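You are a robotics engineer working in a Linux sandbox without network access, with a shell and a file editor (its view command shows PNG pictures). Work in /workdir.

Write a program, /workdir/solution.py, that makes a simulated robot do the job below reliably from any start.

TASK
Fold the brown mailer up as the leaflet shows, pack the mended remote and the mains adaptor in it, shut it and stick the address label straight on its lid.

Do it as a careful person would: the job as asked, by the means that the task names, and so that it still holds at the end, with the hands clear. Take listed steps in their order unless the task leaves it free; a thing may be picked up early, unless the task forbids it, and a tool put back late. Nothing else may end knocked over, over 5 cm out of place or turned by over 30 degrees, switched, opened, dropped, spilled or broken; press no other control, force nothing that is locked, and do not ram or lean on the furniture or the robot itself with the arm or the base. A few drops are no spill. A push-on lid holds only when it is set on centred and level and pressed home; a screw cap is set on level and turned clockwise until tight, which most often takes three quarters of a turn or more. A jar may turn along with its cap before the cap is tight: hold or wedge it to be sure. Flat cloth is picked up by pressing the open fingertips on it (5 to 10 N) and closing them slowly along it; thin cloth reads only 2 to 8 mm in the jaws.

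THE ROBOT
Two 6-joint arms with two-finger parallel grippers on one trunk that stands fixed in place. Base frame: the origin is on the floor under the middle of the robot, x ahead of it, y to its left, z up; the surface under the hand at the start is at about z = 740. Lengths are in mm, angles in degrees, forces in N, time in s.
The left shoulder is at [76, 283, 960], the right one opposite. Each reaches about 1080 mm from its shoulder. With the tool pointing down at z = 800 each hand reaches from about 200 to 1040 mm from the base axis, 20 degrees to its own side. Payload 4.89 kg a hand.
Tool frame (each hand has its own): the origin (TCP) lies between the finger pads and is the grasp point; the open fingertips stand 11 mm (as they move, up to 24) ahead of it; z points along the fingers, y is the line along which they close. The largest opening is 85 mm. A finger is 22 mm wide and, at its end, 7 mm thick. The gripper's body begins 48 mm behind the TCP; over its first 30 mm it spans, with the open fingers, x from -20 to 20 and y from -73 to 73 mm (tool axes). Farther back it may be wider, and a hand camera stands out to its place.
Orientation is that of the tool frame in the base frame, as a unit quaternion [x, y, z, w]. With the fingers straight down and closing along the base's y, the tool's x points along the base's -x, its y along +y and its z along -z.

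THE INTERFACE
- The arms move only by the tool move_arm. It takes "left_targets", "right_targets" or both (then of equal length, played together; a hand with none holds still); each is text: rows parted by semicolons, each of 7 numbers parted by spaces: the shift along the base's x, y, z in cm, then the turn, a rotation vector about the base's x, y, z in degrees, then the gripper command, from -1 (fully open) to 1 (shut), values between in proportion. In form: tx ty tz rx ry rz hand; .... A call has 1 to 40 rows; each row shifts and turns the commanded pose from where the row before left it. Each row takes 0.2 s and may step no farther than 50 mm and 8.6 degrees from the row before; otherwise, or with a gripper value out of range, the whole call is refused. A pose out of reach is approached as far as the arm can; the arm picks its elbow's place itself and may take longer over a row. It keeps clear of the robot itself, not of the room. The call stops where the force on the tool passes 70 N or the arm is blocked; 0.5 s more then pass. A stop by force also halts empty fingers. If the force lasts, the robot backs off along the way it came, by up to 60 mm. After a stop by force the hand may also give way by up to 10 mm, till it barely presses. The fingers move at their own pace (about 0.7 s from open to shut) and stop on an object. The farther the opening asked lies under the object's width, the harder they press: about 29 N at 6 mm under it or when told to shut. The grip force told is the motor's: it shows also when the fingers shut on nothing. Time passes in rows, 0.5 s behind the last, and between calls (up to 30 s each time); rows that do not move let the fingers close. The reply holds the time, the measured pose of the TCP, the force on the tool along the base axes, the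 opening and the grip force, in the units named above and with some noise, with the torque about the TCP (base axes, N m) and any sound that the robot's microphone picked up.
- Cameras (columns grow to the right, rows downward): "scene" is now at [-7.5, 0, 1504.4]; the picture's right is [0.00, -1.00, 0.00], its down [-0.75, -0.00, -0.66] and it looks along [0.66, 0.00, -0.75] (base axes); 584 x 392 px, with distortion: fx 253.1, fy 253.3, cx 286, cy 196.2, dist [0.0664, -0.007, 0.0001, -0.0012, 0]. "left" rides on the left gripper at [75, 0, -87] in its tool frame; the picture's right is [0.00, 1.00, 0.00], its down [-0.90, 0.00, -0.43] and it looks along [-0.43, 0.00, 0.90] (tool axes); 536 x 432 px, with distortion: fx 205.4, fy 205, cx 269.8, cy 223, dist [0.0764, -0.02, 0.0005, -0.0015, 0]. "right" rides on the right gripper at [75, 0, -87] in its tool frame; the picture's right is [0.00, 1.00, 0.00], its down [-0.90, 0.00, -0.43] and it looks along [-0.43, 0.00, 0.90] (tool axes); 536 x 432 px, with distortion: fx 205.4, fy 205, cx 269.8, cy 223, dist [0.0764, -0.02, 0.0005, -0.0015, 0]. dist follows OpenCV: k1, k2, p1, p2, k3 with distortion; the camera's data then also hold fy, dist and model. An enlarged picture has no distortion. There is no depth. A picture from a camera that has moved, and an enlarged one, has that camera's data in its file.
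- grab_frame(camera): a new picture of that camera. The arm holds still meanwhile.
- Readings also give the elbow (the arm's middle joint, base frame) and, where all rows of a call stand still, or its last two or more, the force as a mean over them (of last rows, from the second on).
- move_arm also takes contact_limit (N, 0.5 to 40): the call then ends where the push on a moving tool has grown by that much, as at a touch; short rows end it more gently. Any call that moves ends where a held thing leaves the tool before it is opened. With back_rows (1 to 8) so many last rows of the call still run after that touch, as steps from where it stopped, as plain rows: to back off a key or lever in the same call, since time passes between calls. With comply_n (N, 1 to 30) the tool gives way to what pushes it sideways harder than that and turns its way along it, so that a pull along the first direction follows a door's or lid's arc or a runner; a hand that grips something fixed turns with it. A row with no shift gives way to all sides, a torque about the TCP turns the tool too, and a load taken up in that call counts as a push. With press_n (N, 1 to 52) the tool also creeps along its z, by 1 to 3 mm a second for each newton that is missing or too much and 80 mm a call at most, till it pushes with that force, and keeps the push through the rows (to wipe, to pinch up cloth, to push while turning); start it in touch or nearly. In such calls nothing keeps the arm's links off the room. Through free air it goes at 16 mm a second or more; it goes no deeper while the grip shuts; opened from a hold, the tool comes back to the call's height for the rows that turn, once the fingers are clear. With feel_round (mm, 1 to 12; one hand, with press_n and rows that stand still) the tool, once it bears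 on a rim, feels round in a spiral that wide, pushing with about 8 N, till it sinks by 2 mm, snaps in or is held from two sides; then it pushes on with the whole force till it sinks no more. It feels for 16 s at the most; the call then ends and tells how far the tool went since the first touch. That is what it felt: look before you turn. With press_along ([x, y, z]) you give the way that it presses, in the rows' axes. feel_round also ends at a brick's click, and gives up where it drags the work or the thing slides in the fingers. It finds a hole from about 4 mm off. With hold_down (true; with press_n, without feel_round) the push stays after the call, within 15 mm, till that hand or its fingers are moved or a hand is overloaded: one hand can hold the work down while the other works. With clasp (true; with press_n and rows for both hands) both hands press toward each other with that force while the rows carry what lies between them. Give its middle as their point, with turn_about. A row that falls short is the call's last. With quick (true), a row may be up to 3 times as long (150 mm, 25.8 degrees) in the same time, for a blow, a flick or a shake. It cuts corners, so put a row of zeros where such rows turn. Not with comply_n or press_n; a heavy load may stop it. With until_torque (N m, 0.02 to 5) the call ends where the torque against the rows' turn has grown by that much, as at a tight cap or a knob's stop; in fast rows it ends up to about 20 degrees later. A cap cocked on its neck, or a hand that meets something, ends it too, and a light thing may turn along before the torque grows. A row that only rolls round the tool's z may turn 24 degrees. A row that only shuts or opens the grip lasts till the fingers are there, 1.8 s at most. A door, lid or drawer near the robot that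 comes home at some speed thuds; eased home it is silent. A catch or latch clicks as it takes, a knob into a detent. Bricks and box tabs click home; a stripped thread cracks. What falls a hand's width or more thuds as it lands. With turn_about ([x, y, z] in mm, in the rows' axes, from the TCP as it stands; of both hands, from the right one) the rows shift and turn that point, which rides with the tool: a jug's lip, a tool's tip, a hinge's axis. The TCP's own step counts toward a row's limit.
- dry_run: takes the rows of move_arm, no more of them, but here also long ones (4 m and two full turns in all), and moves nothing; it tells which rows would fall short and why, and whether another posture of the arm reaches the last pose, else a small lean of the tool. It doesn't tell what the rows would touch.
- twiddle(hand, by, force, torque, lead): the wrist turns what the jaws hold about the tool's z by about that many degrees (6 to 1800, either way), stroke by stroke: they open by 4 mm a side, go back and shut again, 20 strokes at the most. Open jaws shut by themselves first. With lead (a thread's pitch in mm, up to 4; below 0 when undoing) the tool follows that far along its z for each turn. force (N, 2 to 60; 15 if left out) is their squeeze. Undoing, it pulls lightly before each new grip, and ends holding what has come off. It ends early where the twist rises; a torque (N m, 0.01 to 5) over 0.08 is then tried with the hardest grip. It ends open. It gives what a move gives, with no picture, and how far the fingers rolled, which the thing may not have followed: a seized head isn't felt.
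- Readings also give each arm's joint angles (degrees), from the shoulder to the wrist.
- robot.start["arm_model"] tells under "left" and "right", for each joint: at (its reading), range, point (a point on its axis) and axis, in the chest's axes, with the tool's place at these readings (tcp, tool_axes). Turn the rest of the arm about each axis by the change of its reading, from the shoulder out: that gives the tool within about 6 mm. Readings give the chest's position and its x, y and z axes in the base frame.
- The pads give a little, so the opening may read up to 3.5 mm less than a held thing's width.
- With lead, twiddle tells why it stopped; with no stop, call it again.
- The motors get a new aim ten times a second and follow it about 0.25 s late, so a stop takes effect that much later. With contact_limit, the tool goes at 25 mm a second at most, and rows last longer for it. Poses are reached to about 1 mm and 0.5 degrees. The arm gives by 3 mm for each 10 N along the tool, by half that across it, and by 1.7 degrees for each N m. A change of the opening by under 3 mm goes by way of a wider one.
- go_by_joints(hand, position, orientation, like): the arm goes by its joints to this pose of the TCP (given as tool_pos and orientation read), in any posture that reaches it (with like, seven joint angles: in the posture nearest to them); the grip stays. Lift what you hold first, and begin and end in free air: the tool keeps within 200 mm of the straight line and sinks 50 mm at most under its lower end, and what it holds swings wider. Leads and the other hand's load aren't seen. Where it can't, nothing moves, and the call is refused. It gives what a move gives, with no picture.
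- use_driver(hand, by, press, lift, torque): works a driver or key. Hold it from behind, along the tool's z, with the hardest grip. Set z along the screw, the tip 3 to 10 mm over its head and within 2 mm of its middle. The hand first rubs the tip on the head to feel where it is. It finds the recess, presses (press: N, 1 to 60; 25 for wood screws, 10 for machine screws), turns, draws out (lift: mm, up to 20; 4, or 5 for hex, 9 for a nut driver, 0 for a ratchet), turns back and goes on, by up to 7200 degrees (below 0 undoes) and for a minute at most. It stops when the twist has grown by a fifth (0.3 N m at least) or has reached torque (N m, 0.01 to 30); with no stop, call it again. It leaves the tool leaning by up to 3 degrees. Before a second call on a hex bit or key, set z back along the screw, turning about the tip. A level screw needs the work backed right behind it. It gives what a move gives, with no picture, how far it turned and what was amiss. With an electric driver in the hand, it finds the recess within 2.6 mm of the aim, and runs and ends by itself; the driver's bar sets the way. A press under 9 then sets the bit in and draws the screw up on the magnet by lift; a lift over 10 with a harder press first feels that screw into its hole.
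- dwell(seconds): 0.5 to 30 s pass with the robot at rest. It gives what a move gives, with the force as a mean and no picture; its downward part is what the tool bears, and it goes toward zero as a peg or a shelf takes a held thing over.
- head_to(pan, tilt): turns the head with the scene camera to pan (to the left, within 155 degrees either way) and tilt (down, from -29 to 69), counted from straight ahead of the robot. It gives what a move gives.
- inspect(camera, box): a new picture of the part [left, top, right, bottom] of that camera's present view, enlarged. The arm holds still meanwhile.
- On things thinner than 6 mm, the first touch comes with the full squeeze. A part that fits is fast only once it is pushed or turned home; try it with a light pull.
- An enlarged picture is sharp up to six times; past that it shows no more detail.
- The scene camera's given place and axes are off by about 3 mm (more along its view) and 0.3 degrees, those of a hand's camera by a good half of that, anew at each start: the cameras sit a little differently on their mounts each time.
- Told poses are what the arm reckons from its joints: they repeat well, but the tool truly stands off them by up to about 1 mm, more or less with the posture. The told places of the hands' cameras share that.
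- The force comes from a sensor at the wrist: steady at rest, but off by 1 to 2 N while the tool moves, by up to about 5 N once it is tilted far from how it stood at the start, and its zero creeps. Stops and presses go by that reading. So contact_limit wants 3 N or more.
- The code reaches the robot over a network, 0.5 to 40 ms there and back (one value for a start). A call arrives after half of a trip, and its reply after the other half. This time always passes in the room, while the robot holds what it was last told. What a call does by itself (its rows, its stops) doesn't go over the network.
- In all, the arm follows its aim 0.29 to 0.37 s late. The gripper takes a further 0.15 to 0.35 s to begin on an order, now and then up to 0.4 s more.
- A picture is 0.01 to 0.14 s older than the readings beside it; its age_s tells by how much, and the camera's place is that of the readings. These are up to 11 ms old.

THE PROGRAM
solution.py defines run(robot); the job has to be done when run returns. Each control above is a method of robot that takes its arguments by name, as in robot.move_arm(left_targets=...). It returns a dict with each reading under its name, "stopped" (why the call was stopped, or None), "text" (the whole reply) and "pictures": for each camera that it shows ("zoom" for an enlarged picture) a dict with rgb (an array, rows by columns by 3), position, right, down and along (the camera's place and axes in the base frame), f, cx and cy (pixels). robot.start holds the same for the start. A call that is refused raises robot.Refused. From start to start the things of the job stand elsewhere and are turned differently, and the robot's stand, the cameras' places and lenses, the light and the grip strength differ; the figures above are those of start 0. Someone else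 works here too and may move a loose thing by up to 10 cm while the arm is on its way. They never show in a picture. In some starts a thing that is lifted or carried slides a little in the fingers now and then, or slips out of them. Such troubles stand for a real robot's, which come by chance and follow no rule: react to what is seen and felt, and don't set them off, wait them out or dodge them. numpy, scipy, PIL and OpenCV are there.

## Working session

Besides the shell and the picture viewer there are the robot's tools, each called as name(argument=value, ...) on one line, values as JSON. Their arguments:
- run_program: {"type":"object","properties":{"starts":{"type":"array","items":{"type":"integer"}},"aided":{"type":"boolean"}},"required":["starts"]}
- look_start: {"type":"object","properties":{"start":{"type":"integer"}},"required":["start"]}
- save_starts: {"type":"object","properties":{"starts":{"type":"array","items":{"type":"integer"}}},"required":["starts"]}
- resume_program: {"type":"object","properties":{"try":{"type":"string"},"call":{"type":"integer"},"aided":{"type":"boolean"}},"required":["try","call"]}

Start 0 reads:
time_s: 0.0
left_tool_pos: [505.0, 338.1, 1013.7]
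left_orientation: [0.0, 1.0, 0.0, 0.0]
left_wrist_force: [0.0, 0.0, 0.0]
left_ft_torque: [0.0, 0.0, 0.0]
left_finger_gap: 85.1
left_grip_force: 0.1
left_joint angles: [-6.8, -5.2, 0.0, 114.2, 108.9, 90.0, -6.8]
left_elbow: [23.1, 408.1, 1383.2]
right_tool_pos: [588.6, -163.8, 984.1]
right_orientation: [0.0, 1.0, 0.001, 0.0]
right_wrist_force: [0.0, 0.0, 0.0]
right_ft_torque: [0.0, 0.0, 0.0]
right_finger_gap: 85.1
right_grip_force: 0.1
right_joint angles: [12.7, 14.6, 0.0, 97.1, 111.8, 89.9, 12.7]
right_elbow: [162.8, -390.1, 1370.9]
chest position: [0.1, 0.0, 959.9]
chest axes: [[1.0, -0.0002, 0.0], [0.0002, 1.0, 0.0], [0.0, 0.0, 1.0]]
head pan, tilt: [0.0, 48.3]
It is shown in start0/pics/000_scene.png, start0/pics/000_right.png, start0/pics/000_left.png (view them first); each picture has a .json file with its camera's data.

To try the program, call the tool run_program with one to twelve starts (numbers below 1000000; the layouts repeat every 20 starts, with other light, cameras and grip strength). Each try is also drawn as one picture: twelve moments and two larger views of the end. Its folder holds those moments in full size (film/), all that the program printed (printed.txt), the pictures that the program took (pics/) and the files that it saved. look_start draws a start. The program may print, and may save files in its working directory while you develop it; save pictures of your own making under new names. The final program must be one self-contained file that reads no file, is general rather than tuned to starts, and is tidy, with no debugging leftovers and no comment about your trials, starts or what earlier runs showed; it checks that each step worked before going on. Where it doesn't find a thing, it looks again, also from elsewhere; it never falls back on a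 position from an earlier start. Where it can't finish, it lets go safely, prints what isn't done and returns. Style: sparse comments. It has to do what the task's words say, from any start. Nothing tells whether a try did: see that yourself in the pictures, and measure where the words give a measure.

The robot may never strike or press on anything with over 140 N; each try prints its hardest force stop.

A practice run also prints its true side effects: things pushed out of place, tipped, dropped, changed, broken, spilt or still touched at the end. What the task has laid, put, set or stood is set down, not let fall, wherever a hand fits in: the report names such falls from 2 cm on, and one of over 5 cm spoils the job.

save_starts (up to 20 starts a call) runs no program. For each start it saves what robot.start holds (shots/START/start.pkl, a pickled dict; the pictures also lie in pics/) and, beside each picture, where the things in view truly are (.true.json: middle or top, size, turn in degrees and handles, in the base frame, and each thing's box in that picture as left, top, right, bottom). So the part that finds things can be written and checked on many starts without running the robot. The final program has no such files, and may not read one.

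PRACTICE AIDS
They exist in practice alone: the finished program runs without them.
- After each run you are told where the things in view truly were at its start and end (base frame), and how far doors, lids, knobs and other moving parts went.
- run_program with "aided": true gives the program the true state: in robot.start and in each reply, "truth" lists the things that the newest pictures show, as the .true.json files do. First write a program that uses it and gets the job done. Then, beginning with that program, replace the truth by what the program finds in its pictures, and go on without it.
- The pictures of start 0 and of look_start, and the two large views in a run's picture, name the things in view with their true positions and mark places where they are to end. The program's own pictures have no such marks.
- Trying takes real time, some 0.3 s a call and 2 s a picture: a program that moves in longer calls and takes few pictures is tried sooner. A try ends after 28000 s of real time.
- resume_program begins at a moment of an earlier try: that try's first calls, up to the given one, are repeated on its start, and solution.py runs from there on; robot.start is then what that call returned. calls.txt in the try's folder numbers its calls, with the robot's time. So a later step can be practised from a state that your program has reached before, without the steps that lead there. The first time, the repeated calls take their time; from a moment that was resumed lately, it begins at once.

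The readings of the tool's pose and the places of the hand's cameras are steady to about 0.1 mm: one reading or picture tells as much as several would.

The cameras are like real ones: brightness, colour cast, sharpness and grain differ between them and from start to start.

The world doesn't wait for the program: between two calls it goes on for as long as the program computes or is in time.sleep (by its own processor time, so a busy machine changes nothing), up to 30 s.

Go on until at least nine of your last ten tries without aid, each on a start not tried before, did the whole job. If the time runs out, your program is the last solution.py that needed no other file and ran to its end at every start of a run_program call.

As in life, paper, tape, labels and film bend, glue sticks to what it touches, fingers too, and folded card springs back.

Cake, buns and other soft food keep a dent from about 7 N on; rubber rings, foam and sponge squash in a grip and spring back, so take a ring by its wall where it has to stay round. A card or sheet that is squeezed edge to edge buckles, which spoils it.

```bash
cd /workdir; ls -laR . | head -50; cat start0/pics/*.json; nproc; free -g; python3 -V
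```

```text
.:
total 16
drwxr-xr-x  4 agent agent 4096 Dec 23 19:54 .
drwxr-xr-x 22 root  root  4096 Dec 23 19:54 ..
drwxr-xr-x  2 agent agent 4096 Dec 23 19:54 pics
drwxr-xr-x  3 agent agent 4096 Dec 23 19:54 start0

./pics:
total 8
drwxr-xr-x 2 agent agent 4096 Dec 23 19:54 .
drwxr-xr-x 4 agent agent 4096 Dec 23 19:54 ..

./start0:
total 12
drwxr-xr-x 3 agent agent 4096 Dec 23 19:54 .
drwxr-xr-x 4 agent agent 4096 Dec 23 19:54 ..
drwxr-xr-x 2 agent agent 4096 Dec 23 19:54 pics

./start0/pics:
total 932
drwxr-xr-x 2 agent agent   4096 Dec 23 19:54 .
drwxr-xr-x 3 agent agent   4096 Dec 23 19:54 ..
-rw-r--r-- 1 agent agent    268 Jan  1  1970 000_left.json
-rw-r--r-- 1 agent agent 311309 Jan  1  1970 000_left.png
-rw-r--r-- 1 agent agent    271 Jan  1  1970 000_right.json
-rw-r--r-- 1 agent agent 275950 Jan  1  1970 000_right.png
-rw-r--r-- 1 agent agent    268 Jan  1  1970 000_scene.json
-rw-r--r-- 1 agent agent 337351 Jan  1  1970 000_scene.png
{"position": [429.2, 338.6, 1100.9], "right": [-0.0011, 1.0, -0.0], "down": [0.9033, 0.0011, 0.4291], "along": [0.4291, 0.0005, -0.9033], "f": 205.4, "cx": 269.8, "cy": 223.0, "fy": 205.0, "dist": [0.0764, -0.02, 0.0005, -0.0015, 0], "model": "radial", "age_s": 0.025}{"position": [513.8, -164.0, 1071.4], "right": [-0.0011, 1.0, 0.0011], "down": [0.9026, 0.0006, 0.4304], "along": [0.4304, 0.0015, -0.9026], "f": 205.4, "cx": 269.8, "cy": 223.0, "fy": 205.0, "dist": [0.0764, -0.02, 0.0005, -0.0015, 0], "model": "radial", "age_s": 0.027}{"position": [-7.5, 0.0, 1504.4], "right": [0.0002, -1.0, 0.0], "down": [-0.7471, -0.0002, -0.6647], "along": [0.6647, 0.0001, -0.7471], "f": 253.1, "cx": 286.0, "cy": 196.2, "fy": 253.3, "dist": [0.0664, -0.007, 0.0001, -0.0012, 0], "model": "radial", "age_s": 0.023}2
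               total        used        free      shared  buff/cache   available
Mem:               3           0           3           0           0           3
Swap:              0           0           0
Python 3.13.15
```

View /workdir/start0/pics/000_scene.png

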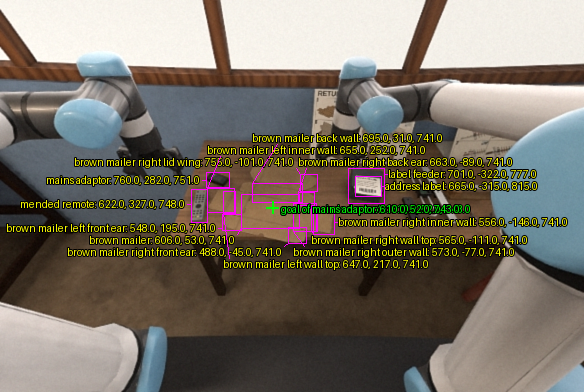

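View /workdir/start0/pics/000_right.png

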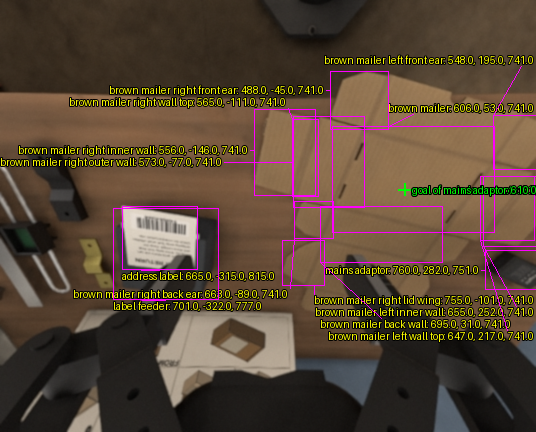

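View /workdir/start0/pics/000_left.png

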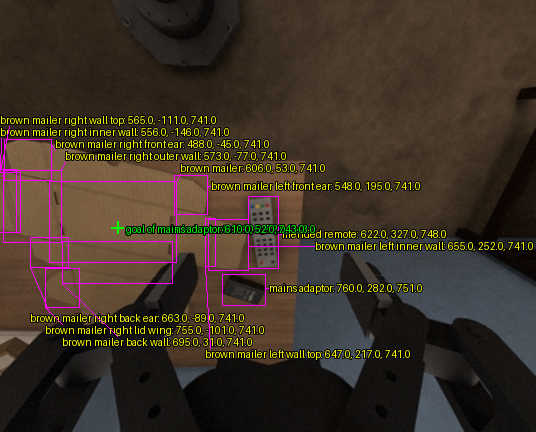

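save_starts(starts=[0,1,2,3,4,5,6,7,8,9,10,11,12,13,14,15,16,17,18,19])

```text
shots/0: start.pkl, pics/000_scene.true.json, pics/000_right.true.json, pics/000_left.true.json
shots/1: start.pkl, pics/000_scene.true.json, pics/000_right.true.json, pics/000_left.true.json
shots/2: start.pkl, pics/000_scene.true.json, pics/000_right.true.json, pics/000_left.true.json
shots/3: start.pkl, pics/000_scene.true.json, pics/000_right.true.json, pics/000_left.true.json
shots/4: start.pkl, pics/000_scene.true.json, pics/000_right.true.json, pics/000_left.true.json
shots/5: start.pkl, pics/000_scene.true.json, pics/000_right.true.json, pics/000_left.true.json
shots/6: start.pkl, pics/000_scene.true.json, pics/000_right.true.json, pics/000_left.true.json
shots/7: start.pkl, pics/000_scene.true.json, pics/000_right.true.json, pics/000_left.true.json
shots/8: start.pkl, pics/000_scene.true.json, pics/000_right.true.json, pics/000_left.true.json
shots/9: start.pkl, pics/000_scene.true.json, pics/000_right.true.json, pics/000_left.true.json
shots/10: start.pkl, pics/000_scene.true.json, pics/000_right.true.json, pics/000_left.true.json
shots/11: start.pkl, pics/000_scene.true.json, pics/000_right.true.json, pics/000_left.true.json
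shots/12: start.pkl, pics/000_scene.true.json, pics/000_right.true.json, pics/000_left.true.json
shots/13: start.pkl, pics/000_scene.true.json, pics/000_right.true.json, pics/000_left.true.json
shots/14: start.pkl, pics/000_scene.true.json, pics/000_right.true.json, pics/000_left.true.json
shots/15: start.pkl, pics/000_scene.true.json, pics/000_right.true.json, pics/000_left.true.json
shots/16: start.pkl, pics/000_scene.true.json, pics/000_right.true.json, pics/000_left.true.json
shots/17: start.pkl, pics/000_scene.true.json, pics/000_right.true.json, pics/000_left.true.json
shots/18: start.pkl, pics/000_scene.true.json, pics/000_right.true.json, pics/000_left.true.json
shots/19: start.pkl, pics/000_scene.true.json, pics/000_right.true.json, pics/000_left.true.json
```

```bash
cd /workdir; ls shots/0 shots/0/pics; cat shots/0/pics/000_scene.true.json; echo; python3 -c "
import pickle
s=pickle.load(open('shots/0/start.pkl','rb'))
for k,v in s.items():
    if k=='pictures': print(k,{a:list(b.keys()) for a,b in v.items()})
    else: print(k,repr(v)[:3000])
"
```

```text
shots/0:
pics
start.pkl

shots/0/pics:
000_left.json
000_left.png
000_left.true.json
000_right.json
000_right.png
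000_right.true.json
000_scene.json
000_scene.png
000_scene.true.json
{"time_s": 0.0, "things": [{"name": "brown mailer", "centre": [606.0, 53.0, 741.0], "size": [201.0, 118.0, 3.0], "yaw": -104.0, "tilt": 0, "foot_top_z": [740.0, 743.0], "box": [241, 194, 299, 228]}, {"name": "mended remote", "centre": [622.0, 327.0, 748.0], "size": [42.0, 152.0, 16.0], "yaw": -84.0, "tilt": 0, "foot_top_z": [740.0, 756.0], "box": [191, 189, 207, 222]}, {"name": "brown mailer inside", "top": [610.0, 52.0, 743.0], "size": [157.0, 91.0], "yaw": -104.0}, {"name": "mains adaptor", "centre": [760.0, 282.0, 751.0], "size": [44.0, 84.0, 23.0], "yaw": -24.0, "tilt": 0, "foot_top_z": [740.0, 763.0], "box": [206, 172, 229, 187]}, {"name": "address label", "centre": [665.0, -315.0, 815.0], "size": [92.0, 92.0, 0.0], "yaw": -101.0, "tilt": 0, "foot_top_z": [814.0, 816.0], "box": [355, 176, 381, 196]}, {"name": "brown mailer right inner wall", "centre": [556.0, -146.0, 741.0], "handles": [[550.0, -169.0, 741.0]], "moves": "turns", "axis": [-0.97, 0.24, 0.0], "pivot": [564.0, -114.0, 741.0], "now": 0.0, "shut_open": [90.0, 0.0], "box": [313, 207, 334, 234]}, {"name": "brown mailer right wall top", "centre": [565.0, -111.0, 741.0], "moves": "turns", "axis": [-0.97, 0.24, 0.0], "pivot": [566.0, -108.0, 741.0], "now": 0.0, "shut_open": [90.0, 0.0], "box": [311, 206, 317, 231]}, {"name": "brown mailer right outer wall", "centre": [573.0, -77.0, 741.0], "moves": "turns", "axis": [-0.97, 0.24, 0.0], "pivot": [581.0, -45.0, 741.0], "now": -0.0, "shut_open": [90.0, 0.0], "box": [293, 203, 316, 231]}, {"name": "brown mailer right back ear", "centre": [663.0, -89.0, 741.0], "handles": [[654.0, -108.0, 741.0]], "moves": "turns", "axis": [-0.97, 0.24, 0.0], "pivot": [672.0, -64.0, 741.0], "now": 0.0, "shut_open":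 [90.0, 0.0], "box": [298, 192, 314, 205]}, {"name": "label feeder", "centre": [701.0, -322.0, 777.0], "size": [120.0, 118.0, 75.0], "yaw": -101.0, "tilt": 0, "foot_top_z": [740.0, 815.0], "box": [348, 168, 384, 203]}, {"name": "brown mailer right front ear", "centre": [488.0, -45.0, 741.0], "handles": [[487.0, -66.0, 741.0]], "moves": "turns", "axis": [-0.97, 0.24, 0.0], "pivot": [493.0, -19.0, 741.0], "now": -0.0, "shut_open": [90.0, 0.0], "box": [288, 227, 306, 243]}, {"name": "brown mailer right lid wing", "centre": [755.0, -101.0, 741.0], "handles": [[761.0, -127.0, 741.0]], "moves": "turns", "axis": [-0.97, 0.24, 0.0], "pivot": [759.0, -77.0, 741.0], "now": 0.0, "shut_open": [90.0, 0.0], "box": [300, 174, 317, 191]}, {"name": "brown mailer left front ear", "centre": [548.0, 195.0, 741.0], "handles": [[557.0, 214.0, 741.0]], "moves": "turns", "axis": [0.97, -0.24, 0.0], "pivot": [540.0, 170.0, 741.0], "now": -0.0, "shut_open": [90.0, 0.0], "box": [222, 214, 241, 230]}, {"name": "brown mailer left inner wall", "centre": [655.0, 252.0, 741.0], "handles": [[661.0, 275.0, 741.0]], "moves": "turns", "axis": [0.97, -0.24, 0.0], "pivot": [648.0, 220.0, 741.0], "now": 0.0, "shut_open": [90.0, 0.0], "box": [207, 188, 234, 212]}, {"name": "brown mailer back wall", "centre": [695.0, 31.0, 741.0], "moves": "turns", "axis": [-0.24, -0.97, 0.0], "pivot": [663.0, 39.0, 741.0], "now": -0.0, "shut_open": [90.0, 0.0], "box": [252, 183, 302, 202]}, {"name": "brown mailer left wall top", "centre": [647.0, 217.0, 741.0], "moves": "turns", "axis": [0.97, -0.24, 0.0], "pivot": [646.0, 214.0, 741.0], "now": 0.0, "shut_open": [90.0, 0.0], "box": [223, 191, 235, 213]}]}
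stopped None
text 'time_s: 0.0\nleft_tool_pos: [505.0, 338.1, 1013.7]\nleft_orientation: [0.0, 1.0, 0.0, 0.0]\nleft_wrist_force: [0.0, 0.0, 0.0]\nleft_ft_torque: [0.0, 0.0, 0.0]\nleft_finger_gap: 85.1\nleft_grip_force: 0.1\nleft_joint angles: [-6.8, -5.2, 0.0, 114.2, 108.9, 90.0, -6.8]\nleft_elbow: [23.1, 408.1, 1383.2]\nright_tool_pos: [588.6, -163.8, 984.1]\nright_orientation: [0.0, 1.0, 0.001, 0.0]\nright_wrist_force: [0.0, 0.0, 0.0]\nright_ft_torque: [0.0, 0.0, 0.0]\nright_finger_gap: 85.1\nright_grip_force: 0.1\nright_joint angles: [12.7, 14.6, 0.0, 97.1, 111.8, 89.9, 12.7]\nright_elbow: [162.8, -390.1, 1370.9]\nchest position: [0.1, 0.0, 959.9]\nchest axes: [[1.0, -0.0002, 0.0], [0.0002, 1.0, 0.0], [0.0, 0.0, 1.0]]\nhead pan, tilt: [0.0, 48.3]'
time_s 0.0
left_tool_pos [505.0, 338.1, 1013.7]
left_orientation [0.0, 1.0, 0.0, 0.0]
left_wrist_force [0.0, 0.0, 0.0]
left_ft_torque [0.0, 0.0, 0.0]
left_finger_gap 85.1
left_grip_force 0.1
left_joint angles [-6.8, -5.2, 0.0, 114.2, 108.9, 90.0, -6.8]
left_elbow [23.1, 408.1, 1383.2]
right_tool_pos [588.6, -163.8, 984.1]
right_orientation [0.0, 1.0, 0.001, 0.0]
right_wrist_force [0.0, 0.0, 0.0]
right_ft_torque [0.0, 0.0, 0.0]
right_finger_gap 85.1
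right_grip_force 0.1
right_joint angles [12.7, 14.6, 0.0, 97.1, 111.8, 89.9, 12.7]
right_elbow [162.8, -390.1, 1370.9]
chest position [0.1, 0.0, 959.9]
chest axes [[1.0, -0.0002, 0.0], [0.0002, 1.0, 0.0], [0.0, 0.0, 1.0]]
head pan, tilt [0.0, 48.3]
pictures {'scene': ['position', 'right', 'down', 'along', 'f', 'cx', 'cy', 'fy', 'dist', 'model', 'age_s', 'rgb'], 'right': ['position', 'right', 'down', 'along', 'f', 'cx', 'cy', 'fy', 'dist', 'model', 'age_s', 'rgb'], 'left': ['position', 'right', 'down', 'along', 'f', 'cx', 'cy', 'fy', 'dist', 'model', 'age_s', 'rgb']}
arm_model {'left': {'at': [-6.81, -5.19, 0.0, 114.17, 108.94, 90.01, -6.83], 'range': [[-170.0, 170.0], [-95.0, 112.0], [0.0, 0.0], [2.0, 164.0], [-66.0, 273.0], [-170.0, 170.0], [-175.0, 175.0]], 'point': [[60.0, 420.0, 0.0], [76.4, 283.0, 0.0], [76.4, 283.0, 0.0], [22.7, 408.5, 423.3], [390.8, 452.4, 295.8], [405.8, 326.3, 295.8], [505.0, 338.2, 195.7]], 'axis': [[0.0, 0.0, -1.0], [-0.1185, 0.993, 0.0], [0.0, 0.0, 0.0], [-0.1185, 0.993, 0.0], [0.1185, -0.993, 0.0], [0.993, 0.1185, -0.0006], [0.0006, -0.0001, 1.0]], 'slides': [False, False, False, False, False, False, False], 'tcp': [504.9, 338.2, 53.7], 'tool_axes': [[-1.0, 0.0005, 0.0006], [0.0005, 1.0, 0.0001], [-0.0006, 0.0001, -1.0]]}, 'right': {'at': [12.66, 14.64, 0.0, 97.11, 111.8, 89.93, 12.66], 'range': [[-170.0, 170.0], [-95.0, 112.0], [0.0, 0.0], [2.0, 164.0], [-66.0, 273.0], [-170.0, 170.0], [-175.0, 175.0]], 'point': [[60.0, -420.0, 0.0], [29.8, -285.4, 0.0], [29.8, -285.4, 0.0], [163.3, -389.6, 411.2], [518.5, -309.9, 266.0], [490.7, -185.9, 266.0], [588.4, -163.9, 166.0]], 'axis': [[0.0, 0.0, 1.0], [-0.2191, 0.9757, 0.0], [0.0, 0.0, 0.0], [-0.2191, 0.9757, 0.0], [0.2191, -0.9757, 0.0], [-0.9757, -0.2191, -0.0009], [0.0007, 0.0014, -1.0]], 'slides':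 [False, False, False, False, False, False, False], 'tcp': [588.5, -163.7, 24.0], 'tool_axes': [[-1.0, 0.0002, -0.0007], [0.0002, 1.0, 0.0014], [0.0007, 0.0014, -1.0]]}}
```

```bash
cd /workdir; python3 -c "
import json,glob
for s in range(20):
    T={}
    for c in ['scene','left','right']:
        for t in json.load(open(f'shots/{s}/pics/000_{c}.true.json'))['things']: T[t['name']]=t
    print('--',s,len(T))
    for n in ['brown mailer','brown mailer inside','mended remote','mains adaptor','address label','label feeder']:
        t=T.get(n)
        if t: print('  ',n,t.get('centre',t.get('top')),t['size'],t['yaw'])
    print('   other',[n for n in T if not n.startswith('brown mailer') and n not in ['mended remote','mains adaptor','address label','label feeder']])
"
python3 -c "
from PIL import Image
import glob
W=Image.new('RGB',(4*500,5*300))
for s in range(20):
    im=Image.open(f'/workdir/shots/{s}/pics/000_scene.png'); 
    w,h=im.size
    im=im.crop((w//2-175,h//2-125,w//2+175,h//2+85)).resize((500,300),Image.LANCZOS)
    W.paste(im,((s%4)*500,(s//4)*300))
W.save('/workdir/pics/all.png')
"
```

```text
-- 0 16
   brown mailer [606.0, 53.0, 741.0] [201.0, 118.0, 3.0] -104.0
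   brown mailer inside [610.0, 52.0, 743.0] [157.0, 91.0] -104.0
   mended remote [622.0, 327.0, 748.0] [42.0, 152.0, 16.0] -84.0
   mains adaptor [760.0, 282.0, 751.0] [44.0, 84.0, 23.0] -24.0
   address label [665.0, -315.0, 815.0] [92.0, 92.0, 0.0] -101.0
   label feeder [701.0, -322.0, 777.0] [120.0, 118.0, 75.0] -101.0
   other []
-- 1 16
   brown mailer [626.0, 85.0, 741.0] [201.0, 118.0, 3.0] -51.0
   brown mailer inside [629.0, 87.0, 743.0] [157.0, 91.0] -51.0
   mended remote [556.0, 398.0, 748.0] [42.0, 152.0, 16.0] -31.0
   mains adaptor [365.0, 296.0, 751.0] [44.0, 84.0, 23.0] -59.0
   address label [869.0, -36.0, 815.0] [92.0, 92.0, 0.0] -62.0
   other []
-- 2 16
   brown mailer [636.0, -42.0, 741.0] [201.0, 118.0, 3.0] -25.0
   brown mailer inside [638.0, -38.0, 743.0] [157.0, 91.0] -25.0
   mended remote [407.0, 119.0, 748.0] [42.0, 152.0, 16.0] 126.0
   mains adaptor [527.0, 221.0, 751.0] [44.0, 84.0, 23.0] -167.0
   address label [838.0, -332.0, 815.0] [92.0, 92.0, 0.0] -32.0
   label feeder [858.0, -301.0, 777.0] [120.0, 118.0, 75.0] -32.0
   other []
-- 3 16
   brown mailer [406.0, -357.0, 741.0] [201.0, 118.0, 3.0] -128.0
   brown mailer inside [409.0, -359.0, 743.0] [157.0, 91.0] -128.0
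   mended remote [282.0, -109.0, 748.0] [42.0, 152.0, 16.0] 95.0
   mains adaptor [654.0, -195.0, 751.0] [44.0, 84.0, 23.0] 176.0
   address label [394.0, -762.0, 815.0] [92.0, 92.0, 0.0] -55.0
   label feeder [425.0, -741.0, 777.0] [120.0, 118.0, 75.0] -55.0
   other []
-- 4 16
   brown mailer [611.0, 32.0, 741.0] [201.0, 118.0, 3.0] -108.0
   brown mailer inside [615.0, 30.0, 743.0] [157.0, 91.0] -108.0
   mended remote [547.0, 298.0, 748.0] [42.0, 152.0, 16.0] -6.0
   mains adaptor [792.0, 224.0, 751.0] [44.0, 84.0, 23.0] -134.0
   address label [761.0, -295.0, 815.0] [92.0, 92.0, 0.0] -88.0
   label feeder [798.0, -294.0, 777.0] [120.0, 118.0, 75.0] -88.0
   other []
-- 5 16
   brown mailer [558.0, 63.0, 741.0] [201.0, 118.0, 3.0] -50.0
   brown mailer inside [561.0, 66.0, 743.0] [157.0, 91.0] -50.0
   mended remote [373.0, 256.0, 748.0] [42.0, 152.0, 16.0] -43.0
   mains adaptor [519.0, 354.0, 751.0] [44.0, 84.0, 23.0] -106.0
   address label [874.0, -186.0, 815.0] [92.0, 92.0, 0.0] -24.0
   other []
-- 6 16
   brown mailer [600.0, -42.0, 741.0] [201.0, 118.0, 3.0] -60.0
   brown mailer inside [604.0, -40.0, 743.0] [157.0, 91.0] -60.0
   mended remote [404.0, 143.0, 748.0] [42.0, 152.0, 16.0] 122.0
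   mains adaptor [584.0, 263.0, 751.0] [44.0, 84.0, 23.0] 78.0
   address label [891.0, -183.0, 815.0] [92.0, 92.0, 0.0] -51.0
   label feeder [920.0, -160.0, 777.0] [120.0, 118.0, 75.0] -51.0
   other []
-- 7 16
   brown mailer [525.0, 72.0, 741.0] [201.0, 118.0, 3.0] -73.0
   brown mailer inside [529.0, 73.0, 743.0] [157.0, 91.0] -73.0
   mended remote [320.0, 217.0, 748.0] [42.0, 152.0, 16.0] -74.0
   mains adaptor [587.0, 349.0, 751.0] [44.0, 84.0, 23.0] -79.0
   address label [752.0, -268.0, 815.0] [92.0, 92.0, 0.0] -44.0
   label feeder [778.0, -241.0, 777.0] [120.0, 118.0, 75.0] -44.0
   other []
-- 8 16
   brown mailer [694.0, -54.0, 741.0] [201.0, 118.0, 3.0] -23.0
   brown mailer inside [696.0, -50.0, 743.0] [157.0, 91.0] -23.0
   mended remote [385.0, 111.0, 748.0] [42.0, 152.0, 16.0] 142.0
   mains adaptor [551.0, 254.0, 751.0] [44.0, 84.0, 23.0] -39.0
   address label [863.0, -321.0, 815.0] [92.0, 92.0, 0.0] -38.0
   other []
-- 9 16
   brown mailer [434.0, -466.0, 741.0] [201.0, 118.0, 3.0] -73.0
   brown mailer inside [438.0, -465.0, 743.0] [157.0, 91.0] -73.0
   mended remote [278.0, -122.0, 748.0] [42.0, 152.0, 16.0] 44.0
   mains adaptor [435.0, -133.0, 751.0] [44.0, 84.0, 23.0] 104.0
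   address label [450.0, -798.0, 815.0] [92.0, 92.0, 0.0] -75.0
   label feeder [486.0, -788.0, 777.0] [120.0, 118.0, 75.0] -75.0
   other ['leaflet']
-- 10 16
   brown mailer [554.0, 16.0, 741.0] [201.0, 118.0, 3.0] -70.0
   brown mailer inside [558.0, 18.0, 743.0] [157.0, 91.0] -70.0
   mended remote [372.0, 117.0, 748.0] [42.0, 152.0, 16.0] 158.0
   mains adaptor [628.0, 246.0, 751.0] [44.0, 84.0, 23.0] 155.0
   address label [910.0, -223.0, 815.0] [92.0, 92.0, 0.0] -34.0
   other []
-- 11 16
   brown mailer [689.0, 23.0, 741.0] [201.0, 118.0, 3.0] -65.0
   brown mailer inside [692.0, 24.0, 743.0] [157.0, 91.0] -65.0
   mended remote [463.0, 137.0, 748.0] [42.0, 152.0, 16.0] -38.0
   mains adaptor [722.0, 306.0, 751.0] [44.0, 84.0, 23.0] 27.0
   address label [953.0, -178.0, 815.0] [92.0, 92.0, 0.0] -77.0
   label feeder [989.0, -169.0, 777.0] [120.0, 118.0, 75.0] -77.0
   other []
-- 12 16
   brown mailer [386.0, -367.0, 741.0] [201.0, 118.0, 3.0] -58.0
   brown mailer inside [389.0, -365.0, 743.0] [157.0, 91.0] -58.0
   mended remote [326.0, -78.0, 748.0] [42.0, 152.0, 16.0] -120.0
   mains adaptor [548.0, -78.0, 751.0] [44.0, 84.0, 23.0] 77.0
   address label [438.0, -739.0, 815.0] [92.0, 92.0, 0.0] -87.0
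   label feeder [475.0, -737.0, 777.0] [120.0, 118.0, 75.0] -87.0
   other []
-- 13 16
   brown mailer [363.0, -377.0, 741.0] [201.0, 118.0, 3.0] -59.0
   brown mailer inside [367.0, -375.0, 743.0] [157.0, 91.0] -59.0
   mended remote [424.0, -71.0, 748.0] [42.0, 152.0, 16.0] -133.0
   mains adaptor [621.0, -112.0, 751.0] [44.0, 84.0, 23.0] 135.0
   address label [431.0, -730.0, 815.0] [92.0, 92.0, 0.0] -55.0
   label feeder [461.0, -709.0, 777.0] [120.0, 118.0, 75.0] -55.0
   other ['leaflet']
-- 14 16
   brown mailer [559.0, 15.0, 741.0] [201.0, 118.0, 3.0] -54.0
   brown mailer inside [562.0, 18.0, 743.0] [157.0, 91.0] -54.0
   mended remote [369.0, 228.0, 748.0] [42.0, 152.0, 16.0] -43.0
   mains adaptor [545.0, 285.0, 751.0] [44.0, 84.0, 23.0] -20.0
   address label [869.0, -258.0, 815.0] [92.0, 92.0, 0.0] -34.0
   other []
-- 15 16
   brown mailer [643.0, -144.0, 741.0] [201.0, 118.0, 3.0] -46.0
   brown mailer inside [646.0, -141.0, 743.0] [157.0, 91.0] -46.0
   mended remote [427.0, 112.0, 748.0] [42.0, 152.0, 16.0] -20.0
   mains adaptor [676.0, 231.0, 751.0] [44.0, 84.0, 23.0] -2.0
   address label [879.0, -406.0, 815.0] [92.0, 92.0, 0.0] -14.0
   other []
-- 16 16
   brown mailer [542.0, 34.0, 741.0] [201.0, 118.0, 3.0] -52.0
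   brown mailer inside [546.0, 37.0, 743.0] [157.0, 91.0] -52.0
   mended remote [344.0, 230.0, 748.0] [42.0, 152.0, 16.0] 132.0
   mains adaptor [492.0, 320.0, 751.0] [44.0, 84.0, 23.0] -162.0
   address label [866.0, -128.0, 815.0] [92.0, 92.0, 0.0] -12.0
   other []
-- 17 16
   brown mailer [711.0, 115.0, 741.0] [201.0, 118.0, 3.0] -145.0
   brown mailer inside [714.0, 112.0, 743.0] [157.0, 91.0] -145.0
   mended remote [551.0, 262.0, 748.0] [42.0, 152.0, 16.0] -23.0
   mains adaptor [691.0, 379.0, 751.0] [44.0, 84.0, 23.0] -149.0
   address label [840.0, -256.0, 815.0] [92.0, 92.0, 0.0] -64.0
   other []
-- 18 16
   brown mailer [618.0, 110.0, 741.0] [201.0, 118.0, 3.0] -149.0
   brown mailer inside [620.0, 107.0, 743.0] [157.0, 91.0] -149.0
   mended remote [401.0, 235.0, 748.0] [42.0, 152.0, 16.0] -52.0
   mains adaptor [593.0, 347.0, 751.0] [44.0, 84.0, 23.0] -45.0
   address label [817.0, -290.0, 815.0] [92.0, 92.0, 0.0] -76.0
   other []
-- 19 16
   brown mailer [674.0, 80.0, 741.0] [201.0, 118.0, 3.0] -69.0
   brown mailer inside [677.0, 81.0, 743.0] [157.0, 91.0] -69.0
   mended remote [411.0, 173.0, 748.0] [42.0, 152.0, 16.0] 131.0
   mains adaptor [544.0, -74.0, 751.0] [44.0, 84.0, 23.0] 165.0
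   address label [940.0, -190.0, 815.0] [92.0, 92.0, 0.0] -37.0
   other []
```

View /workdir/pics/all.png

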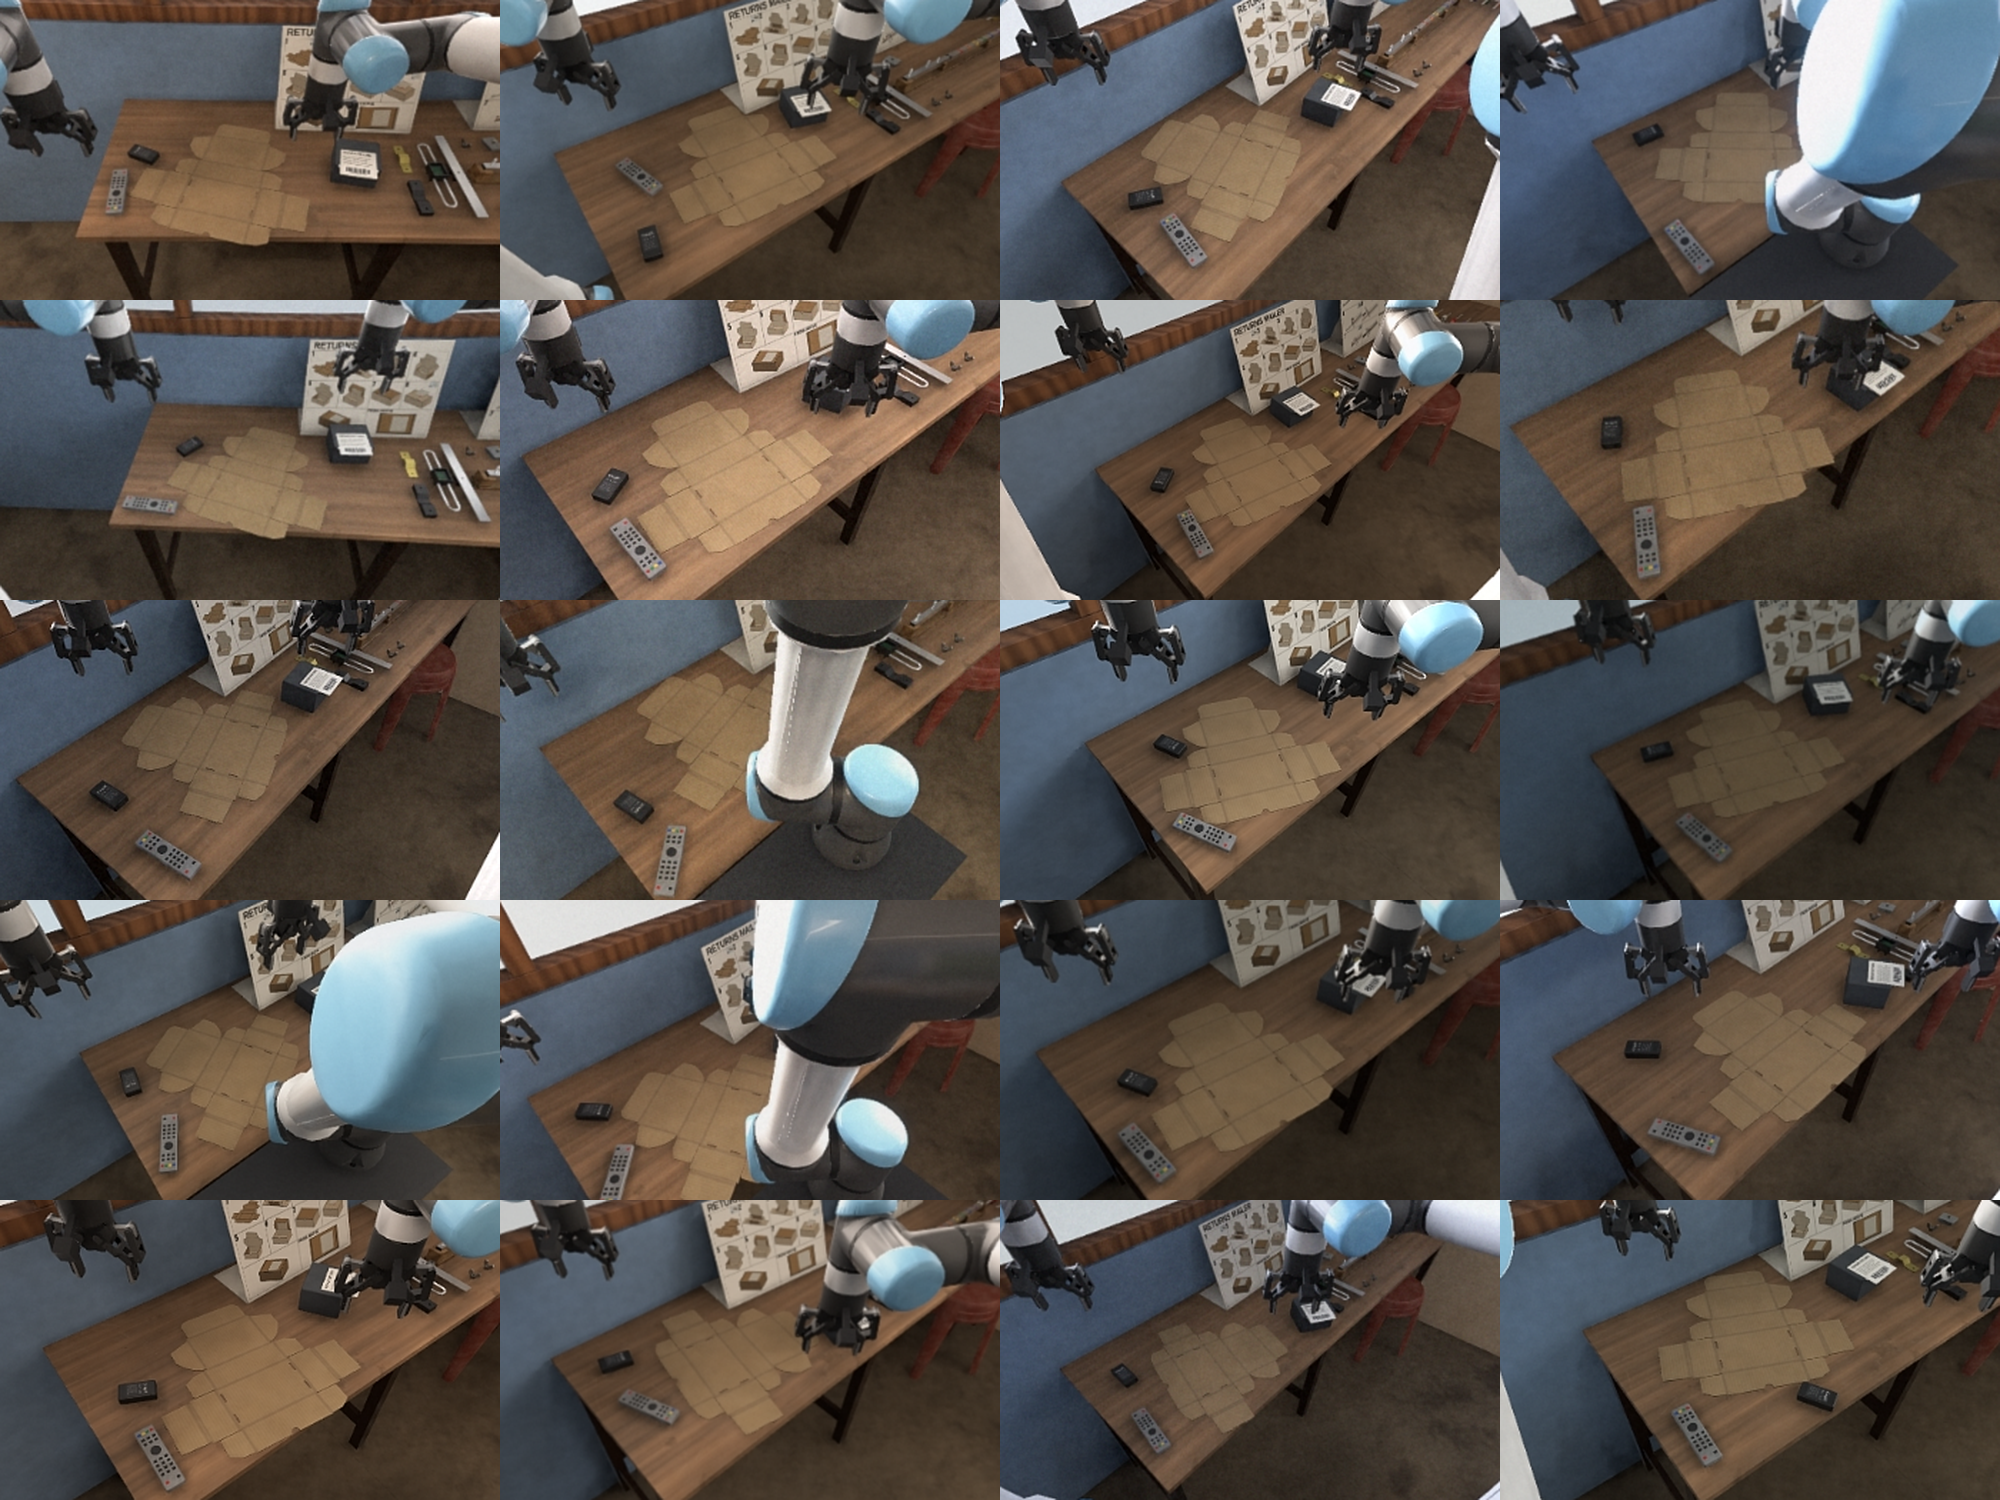

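```bash
cd /workdir; cat > solution.py <<'EOF'
import numpy as np, json
from PIL import Image
def run(robot):
    print(json.dumps(robot.start.get('truth'))[:200])
    r=robot.move_arm(right_targets=";".join(["-1 -4.5 1 0 0 0 -1"]*10), left_targets=";".join(["0 2 1 0 0 0 -1"]*10))
    print(r['text'])
    r=robot.grab_frame(camera='scene')
    for b in [[305,80,420,175],[310,85,365,130],[355,85,410,130],[310,125,365,170],[355,125,410,170],[200,160,340,250],[340,160,400,210],[185,165,240,230]]:
        r=robot.inspect(camera='scene',box=b)
        print(r['text'])
        print({k:v for k,v in r['pictures']['zoom'].items() if k!='rgb'}, r['pictures']['zoom']['rgb'].shape)
EOF
```

```text
(no output)
```

run_program(starts=[0], aided=true)

```text
start 0: the program ran to its end; ended at 3 s after 10 calls; force stops 0; side effects: none; picture: runs/002_start0/film.png
truly, at the start (base frame, mm): brown mailer middle [606.0, 53.0, 741.0], turned -104.0 degrees; mended remote middle [622.0, 327.0, 748.0], turned -84.0 degrees; brown mailer inside top [610.0, 52.0, 743.0], turned -104.0 degrees; mains adaptor middle [760.0, 282.0, 751.0], turned -24.0 degrees; address label middle [665.0, -315.0, 815.0], turned -101.0 degrees; brown mailer right inner wall middle [556.0, -146.0, 741.0], turned to 0.0 degrees (shut 90.0, open 0.0); brown mailer right wall top middle [565.0, -111.0, 741.0], turned to 0.0 degrees (shut 90.0, open 0.0); brown mailer right outer wall middle [573.0, -77.0, 741.0], turned to -0.0 degrees (shut 90.0, open 0.0); brown mailer right back ear middle [663.0, -89.0, 741.0], turned to 0.0 degrees (shut 90.0, open 0.0); label feeder middle [701.0, -322.0, 777.0], turned -101.0 degrees; brown mailer right front ear middle [488.0, -45.0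, 741.0], turned to -0.0 degrees (shut 90.0, open 0.0); brown mailer right lid wing middle [755.0, -101.0, 741.0], turned to 0.0 degrees (shut 90.0, open 0.0); brown mailer left front ear middle [548.0, 195.0, 741.0], turned to -0.0 degrees (shut 90.0, open 0.0); brown mailer left inner wall middle [655.0, 252.0, 741.0], turned to 0.0 degrees (shut 90.0, open 0.0); brown mailer back wall middle [695.0, 31.0, 741.0], turned to -0.0 degrees (shut 90.0, open 0.0); brown mailer left wall top middle [647.0, 217.0, 741.0], turned to 0.0 degrees (shut 90.0, open 0.0)
truly, at the end (base frame, mm): brown mailer middle [606.0, 53.0, 741.0], turned -104.0 degrees; mended remote middle [622.0, 327.0, 748.0], turned -84.0 degrees; brown mailer inside top [610.0, 52.0, 743.0], turned -104.0 degrees; mains adaptor middle [760.0, 282.0, 751.0], turned -24.0 degrees; address label middle [665.0, -315.0, 815.0], turned -101.0 degrees; wing nut middle [570.0, -685.0, 751.0], turned 0.0 degrees; wing nut middle [570.0, -750.0, 751.0], turned -20.0 degrees; mast saddle middle [605.0, -480.0, 748.0], turned 0.0 degrees; flat reflector middle [685.0, -605.0, 750.0], turned -90.0 degrees; folded dipole middle [685.0, -545.0, 758.0], turned -90.0 degrees
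truly, parts that move: brown mailer right inner wall turns from 90 (shut) to 0 (open) degrees: 0 at the start, 0 to 0 on the way, 0 at the end; brown mailer right wall top turns from 90 (shut) to 0 (open) degrees: 0 at the start, 0 to 0 on the way, 0 at the end; brown mailer right outer wall turns from 90 (shut) to 0 (open) degrees: -0 at the start, -0 to -0 on the way, -0 at the end; brown mailer right back ear turns from 90 (shut) to 0 (open) degrees: 0 at the start, 0 to 0 on the way, 0 at the end; brown mailer right front ear turns from 90 (shut) to 0 (open) degrees: -0 at the start, -0 to -0 on the way, -0 at the end; brown mailer right lid wing turns from 90 (shut) to 0 (open) degrees: 0 at the start, 0 to 0 on the way, 0 at the end; brown mailer left front ear turns from 90 (shut) to 0 (open) degrees: -0 at the start, -0 to -0 on the way, -0 at the end; brown mailer left inner wall turns from 90 (shut) to 0 (open) degrees: 0 at the start, 0 to 0 on the way, 0 at the end
44e+03]), 'right': array([ 4.e-04, -1.e+00,  1.e-04]), 'down': array([-7.471e-01, -3.000e-04, -6.647e-01]), 'along': array([ 6.647e-01,  2.000e-04, -7.471e-01]), 'f': 1057.2, 'cx': -22.7, 'cy': 478.3, 'age_s': 0.031} (391, 584, 3)
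8.86 times; it has an f, cx and cy of its own
{'position': array([-7.5000e+00,  1.0000e-01,  1.5044e+03]), 'right': array([ 4.e-04, -1.e+00,  1.e-04]), 'down': array([-7.471e-01, -3.000e-04, -6.647e-01]), 'along': array([ 6.647e-01,  2.000e-04, -7.471e-01]), 'f': 2241.3, 'cx': -160.0, 'cy': 971.4, 'age_s': 0.041} (391, 584, 3)
8.81 times; it has an f, cx and cy of its own
{'position': array([  -7.4,    0. , 1504.4]), 'right': array([ 3.e-04, -1.e+00,  0.e+00]), 'down': array([-7.471e-01, -3.000e-04, -6.647e-01]), 'along': array([ 6.647e-01,  2.000e-04, -7.471e-01]), 'f': 2229.5, 'cx': -544.3, 'cy': 963.5, 'age_s': 0.027} (391, 584, 3)
8.75 times; it has an f, cx and cy of its own
{'position': array([  -7.4,    0. , 1504.4]), 'right': array([ 3.e-04, -1.e+00,  0.e+00]), 'down': array([-7.471e-01, -3.000e-04, -6.647e-01]), 'along': array([ 6.647e-01,  2.000e-04, -7.471e-01]), 'f': 2213.9, 'cx': -155.8, 'cy': 619.2, 'age_s': 0.037} (391, 584, 3)
8.76 times; it has an f, cx and cy of its own
{'position': array([-7.3000e+00, -1.0000e-01,  1.5044e+03]), 'right': array([ 3.e-04, -1.e+00,  0.e+00]), 'down': array([-7.472e-01, -2.000e-04, -6.646e-01]), 'along': array([ 6.646e-01,  2.000e-04, -7.472e-01]), 'f': 2217.8, 'cx': -543.3, 'cy': 617.5, 'age_s': 0.024} (391, 584, 3)
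4.20 times; it has an f, cx and cy of its own
{'position': array([-7.3000e+00, -1.0000e-01,  1.5044e+03]), 'right': array([ 3.e-04, -1.e+00,  0.e+00]), 'down': array([-7.472e-01, -2.000e-04, -6.646e-01]), 'along': array([ 6.646e-01,  2.000e-04, -7.472e-01]), 'f': 1062.7, 'cx': 357.7, 'cy': 159.0, 'age_s': 0.034} (391, 584, 3)
7.87 times; it has an f, cx and cy of its own
{'position': array([-7.3000e+00, -2.0000e-01,  1.5044e+03]), 'right': array([ 3.e-04, -1.e+00, -1.e-04]), 'down': array([-7.472e-01, -2.000e-04, -6.646e-01]), 'along': array([ 6.646e-01,  3.000e-04, -7.472e-01]), 'f': 1991.9, 'cx': -363.4, 'cy': 283.4, 'age_s': 0.03} (391, 584, 3)
6.06 times; it has an f, cx and cy of its own
{'position': array([-7.3000e+00, -2.0000e-01,  1.5044e+03]), 'right': array([ 3.e-04, -1.e+00, -1.e-04]), 'down': array([-7.472e-01, -2.000e-04, -6.647e-01]), 'along': array([ 6.647e-01,  3.000e-04, -7.472e-01]), 'f': 1532.9, 'cx': 732.9, 'cy': 187.9, 'age_s': 0.04} (391, 584, 3)
```

```bash
cd /workdir; ls -R runs/002_start0; cat runs/002_start0/calls.txt; cd runs/002_start0/pics; python3 -c "
from PIL import Image
import glob
f=sorted(glob.glob('*zoom*.png'));print(f)
W=Image.new('RGB',(584*3,391*3))
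for i,n in enumerate(f): W.paste(Image.open(n),((i%3)*584,(i//3)*391))
W.save('/workdir/pics/z.png')"
```

```text
runs/002_start0:
calls.txt
film
film.png
pics
printed.txt
solution.py

runs/002_start0/film:
00_0s.png
01_0s.png
02_0s.png
03_3s.png
04_3s.png
05_3s.png
06_3s.png
07_3s.png
08_3s.png
09_3s.png
10_3s.png
11_3s.png

runs/002_start0/pics:
000_left.json
000_left.png
000_right.json
000_right.png
000_scene.json
000_scene.png
002_scene.json
002_scene.png
003_zoom.json
003_zoom.png
004_zoom.json
004_zoom.png
005_zoom.json
005_zoom.png
006_zoom.json
006_zoom.png
007_zoom.json
007_zoom.png
008_zoom.json
008_zoom.png
009_zoom.json
009_zoom.png
010_zoom.json
010_zoom.png
1 2.6 s move_arm
2 2.6 s grab_frame
3 2.6 s inspect
4 2.7 s inspect
5 2.7 s inspect
6 2.7 s inspect
7 2.7 s inspect
8 2.7 s inspect
9 2.8 s inspect
10 2.8 s inspect
['003_zoom.png', '004_zoom.png', '005_zoom.png', '006_zoom.png', '007_zoom.png', '008_zoom.png', '009_zoom.png', '010_zoom.png']
```

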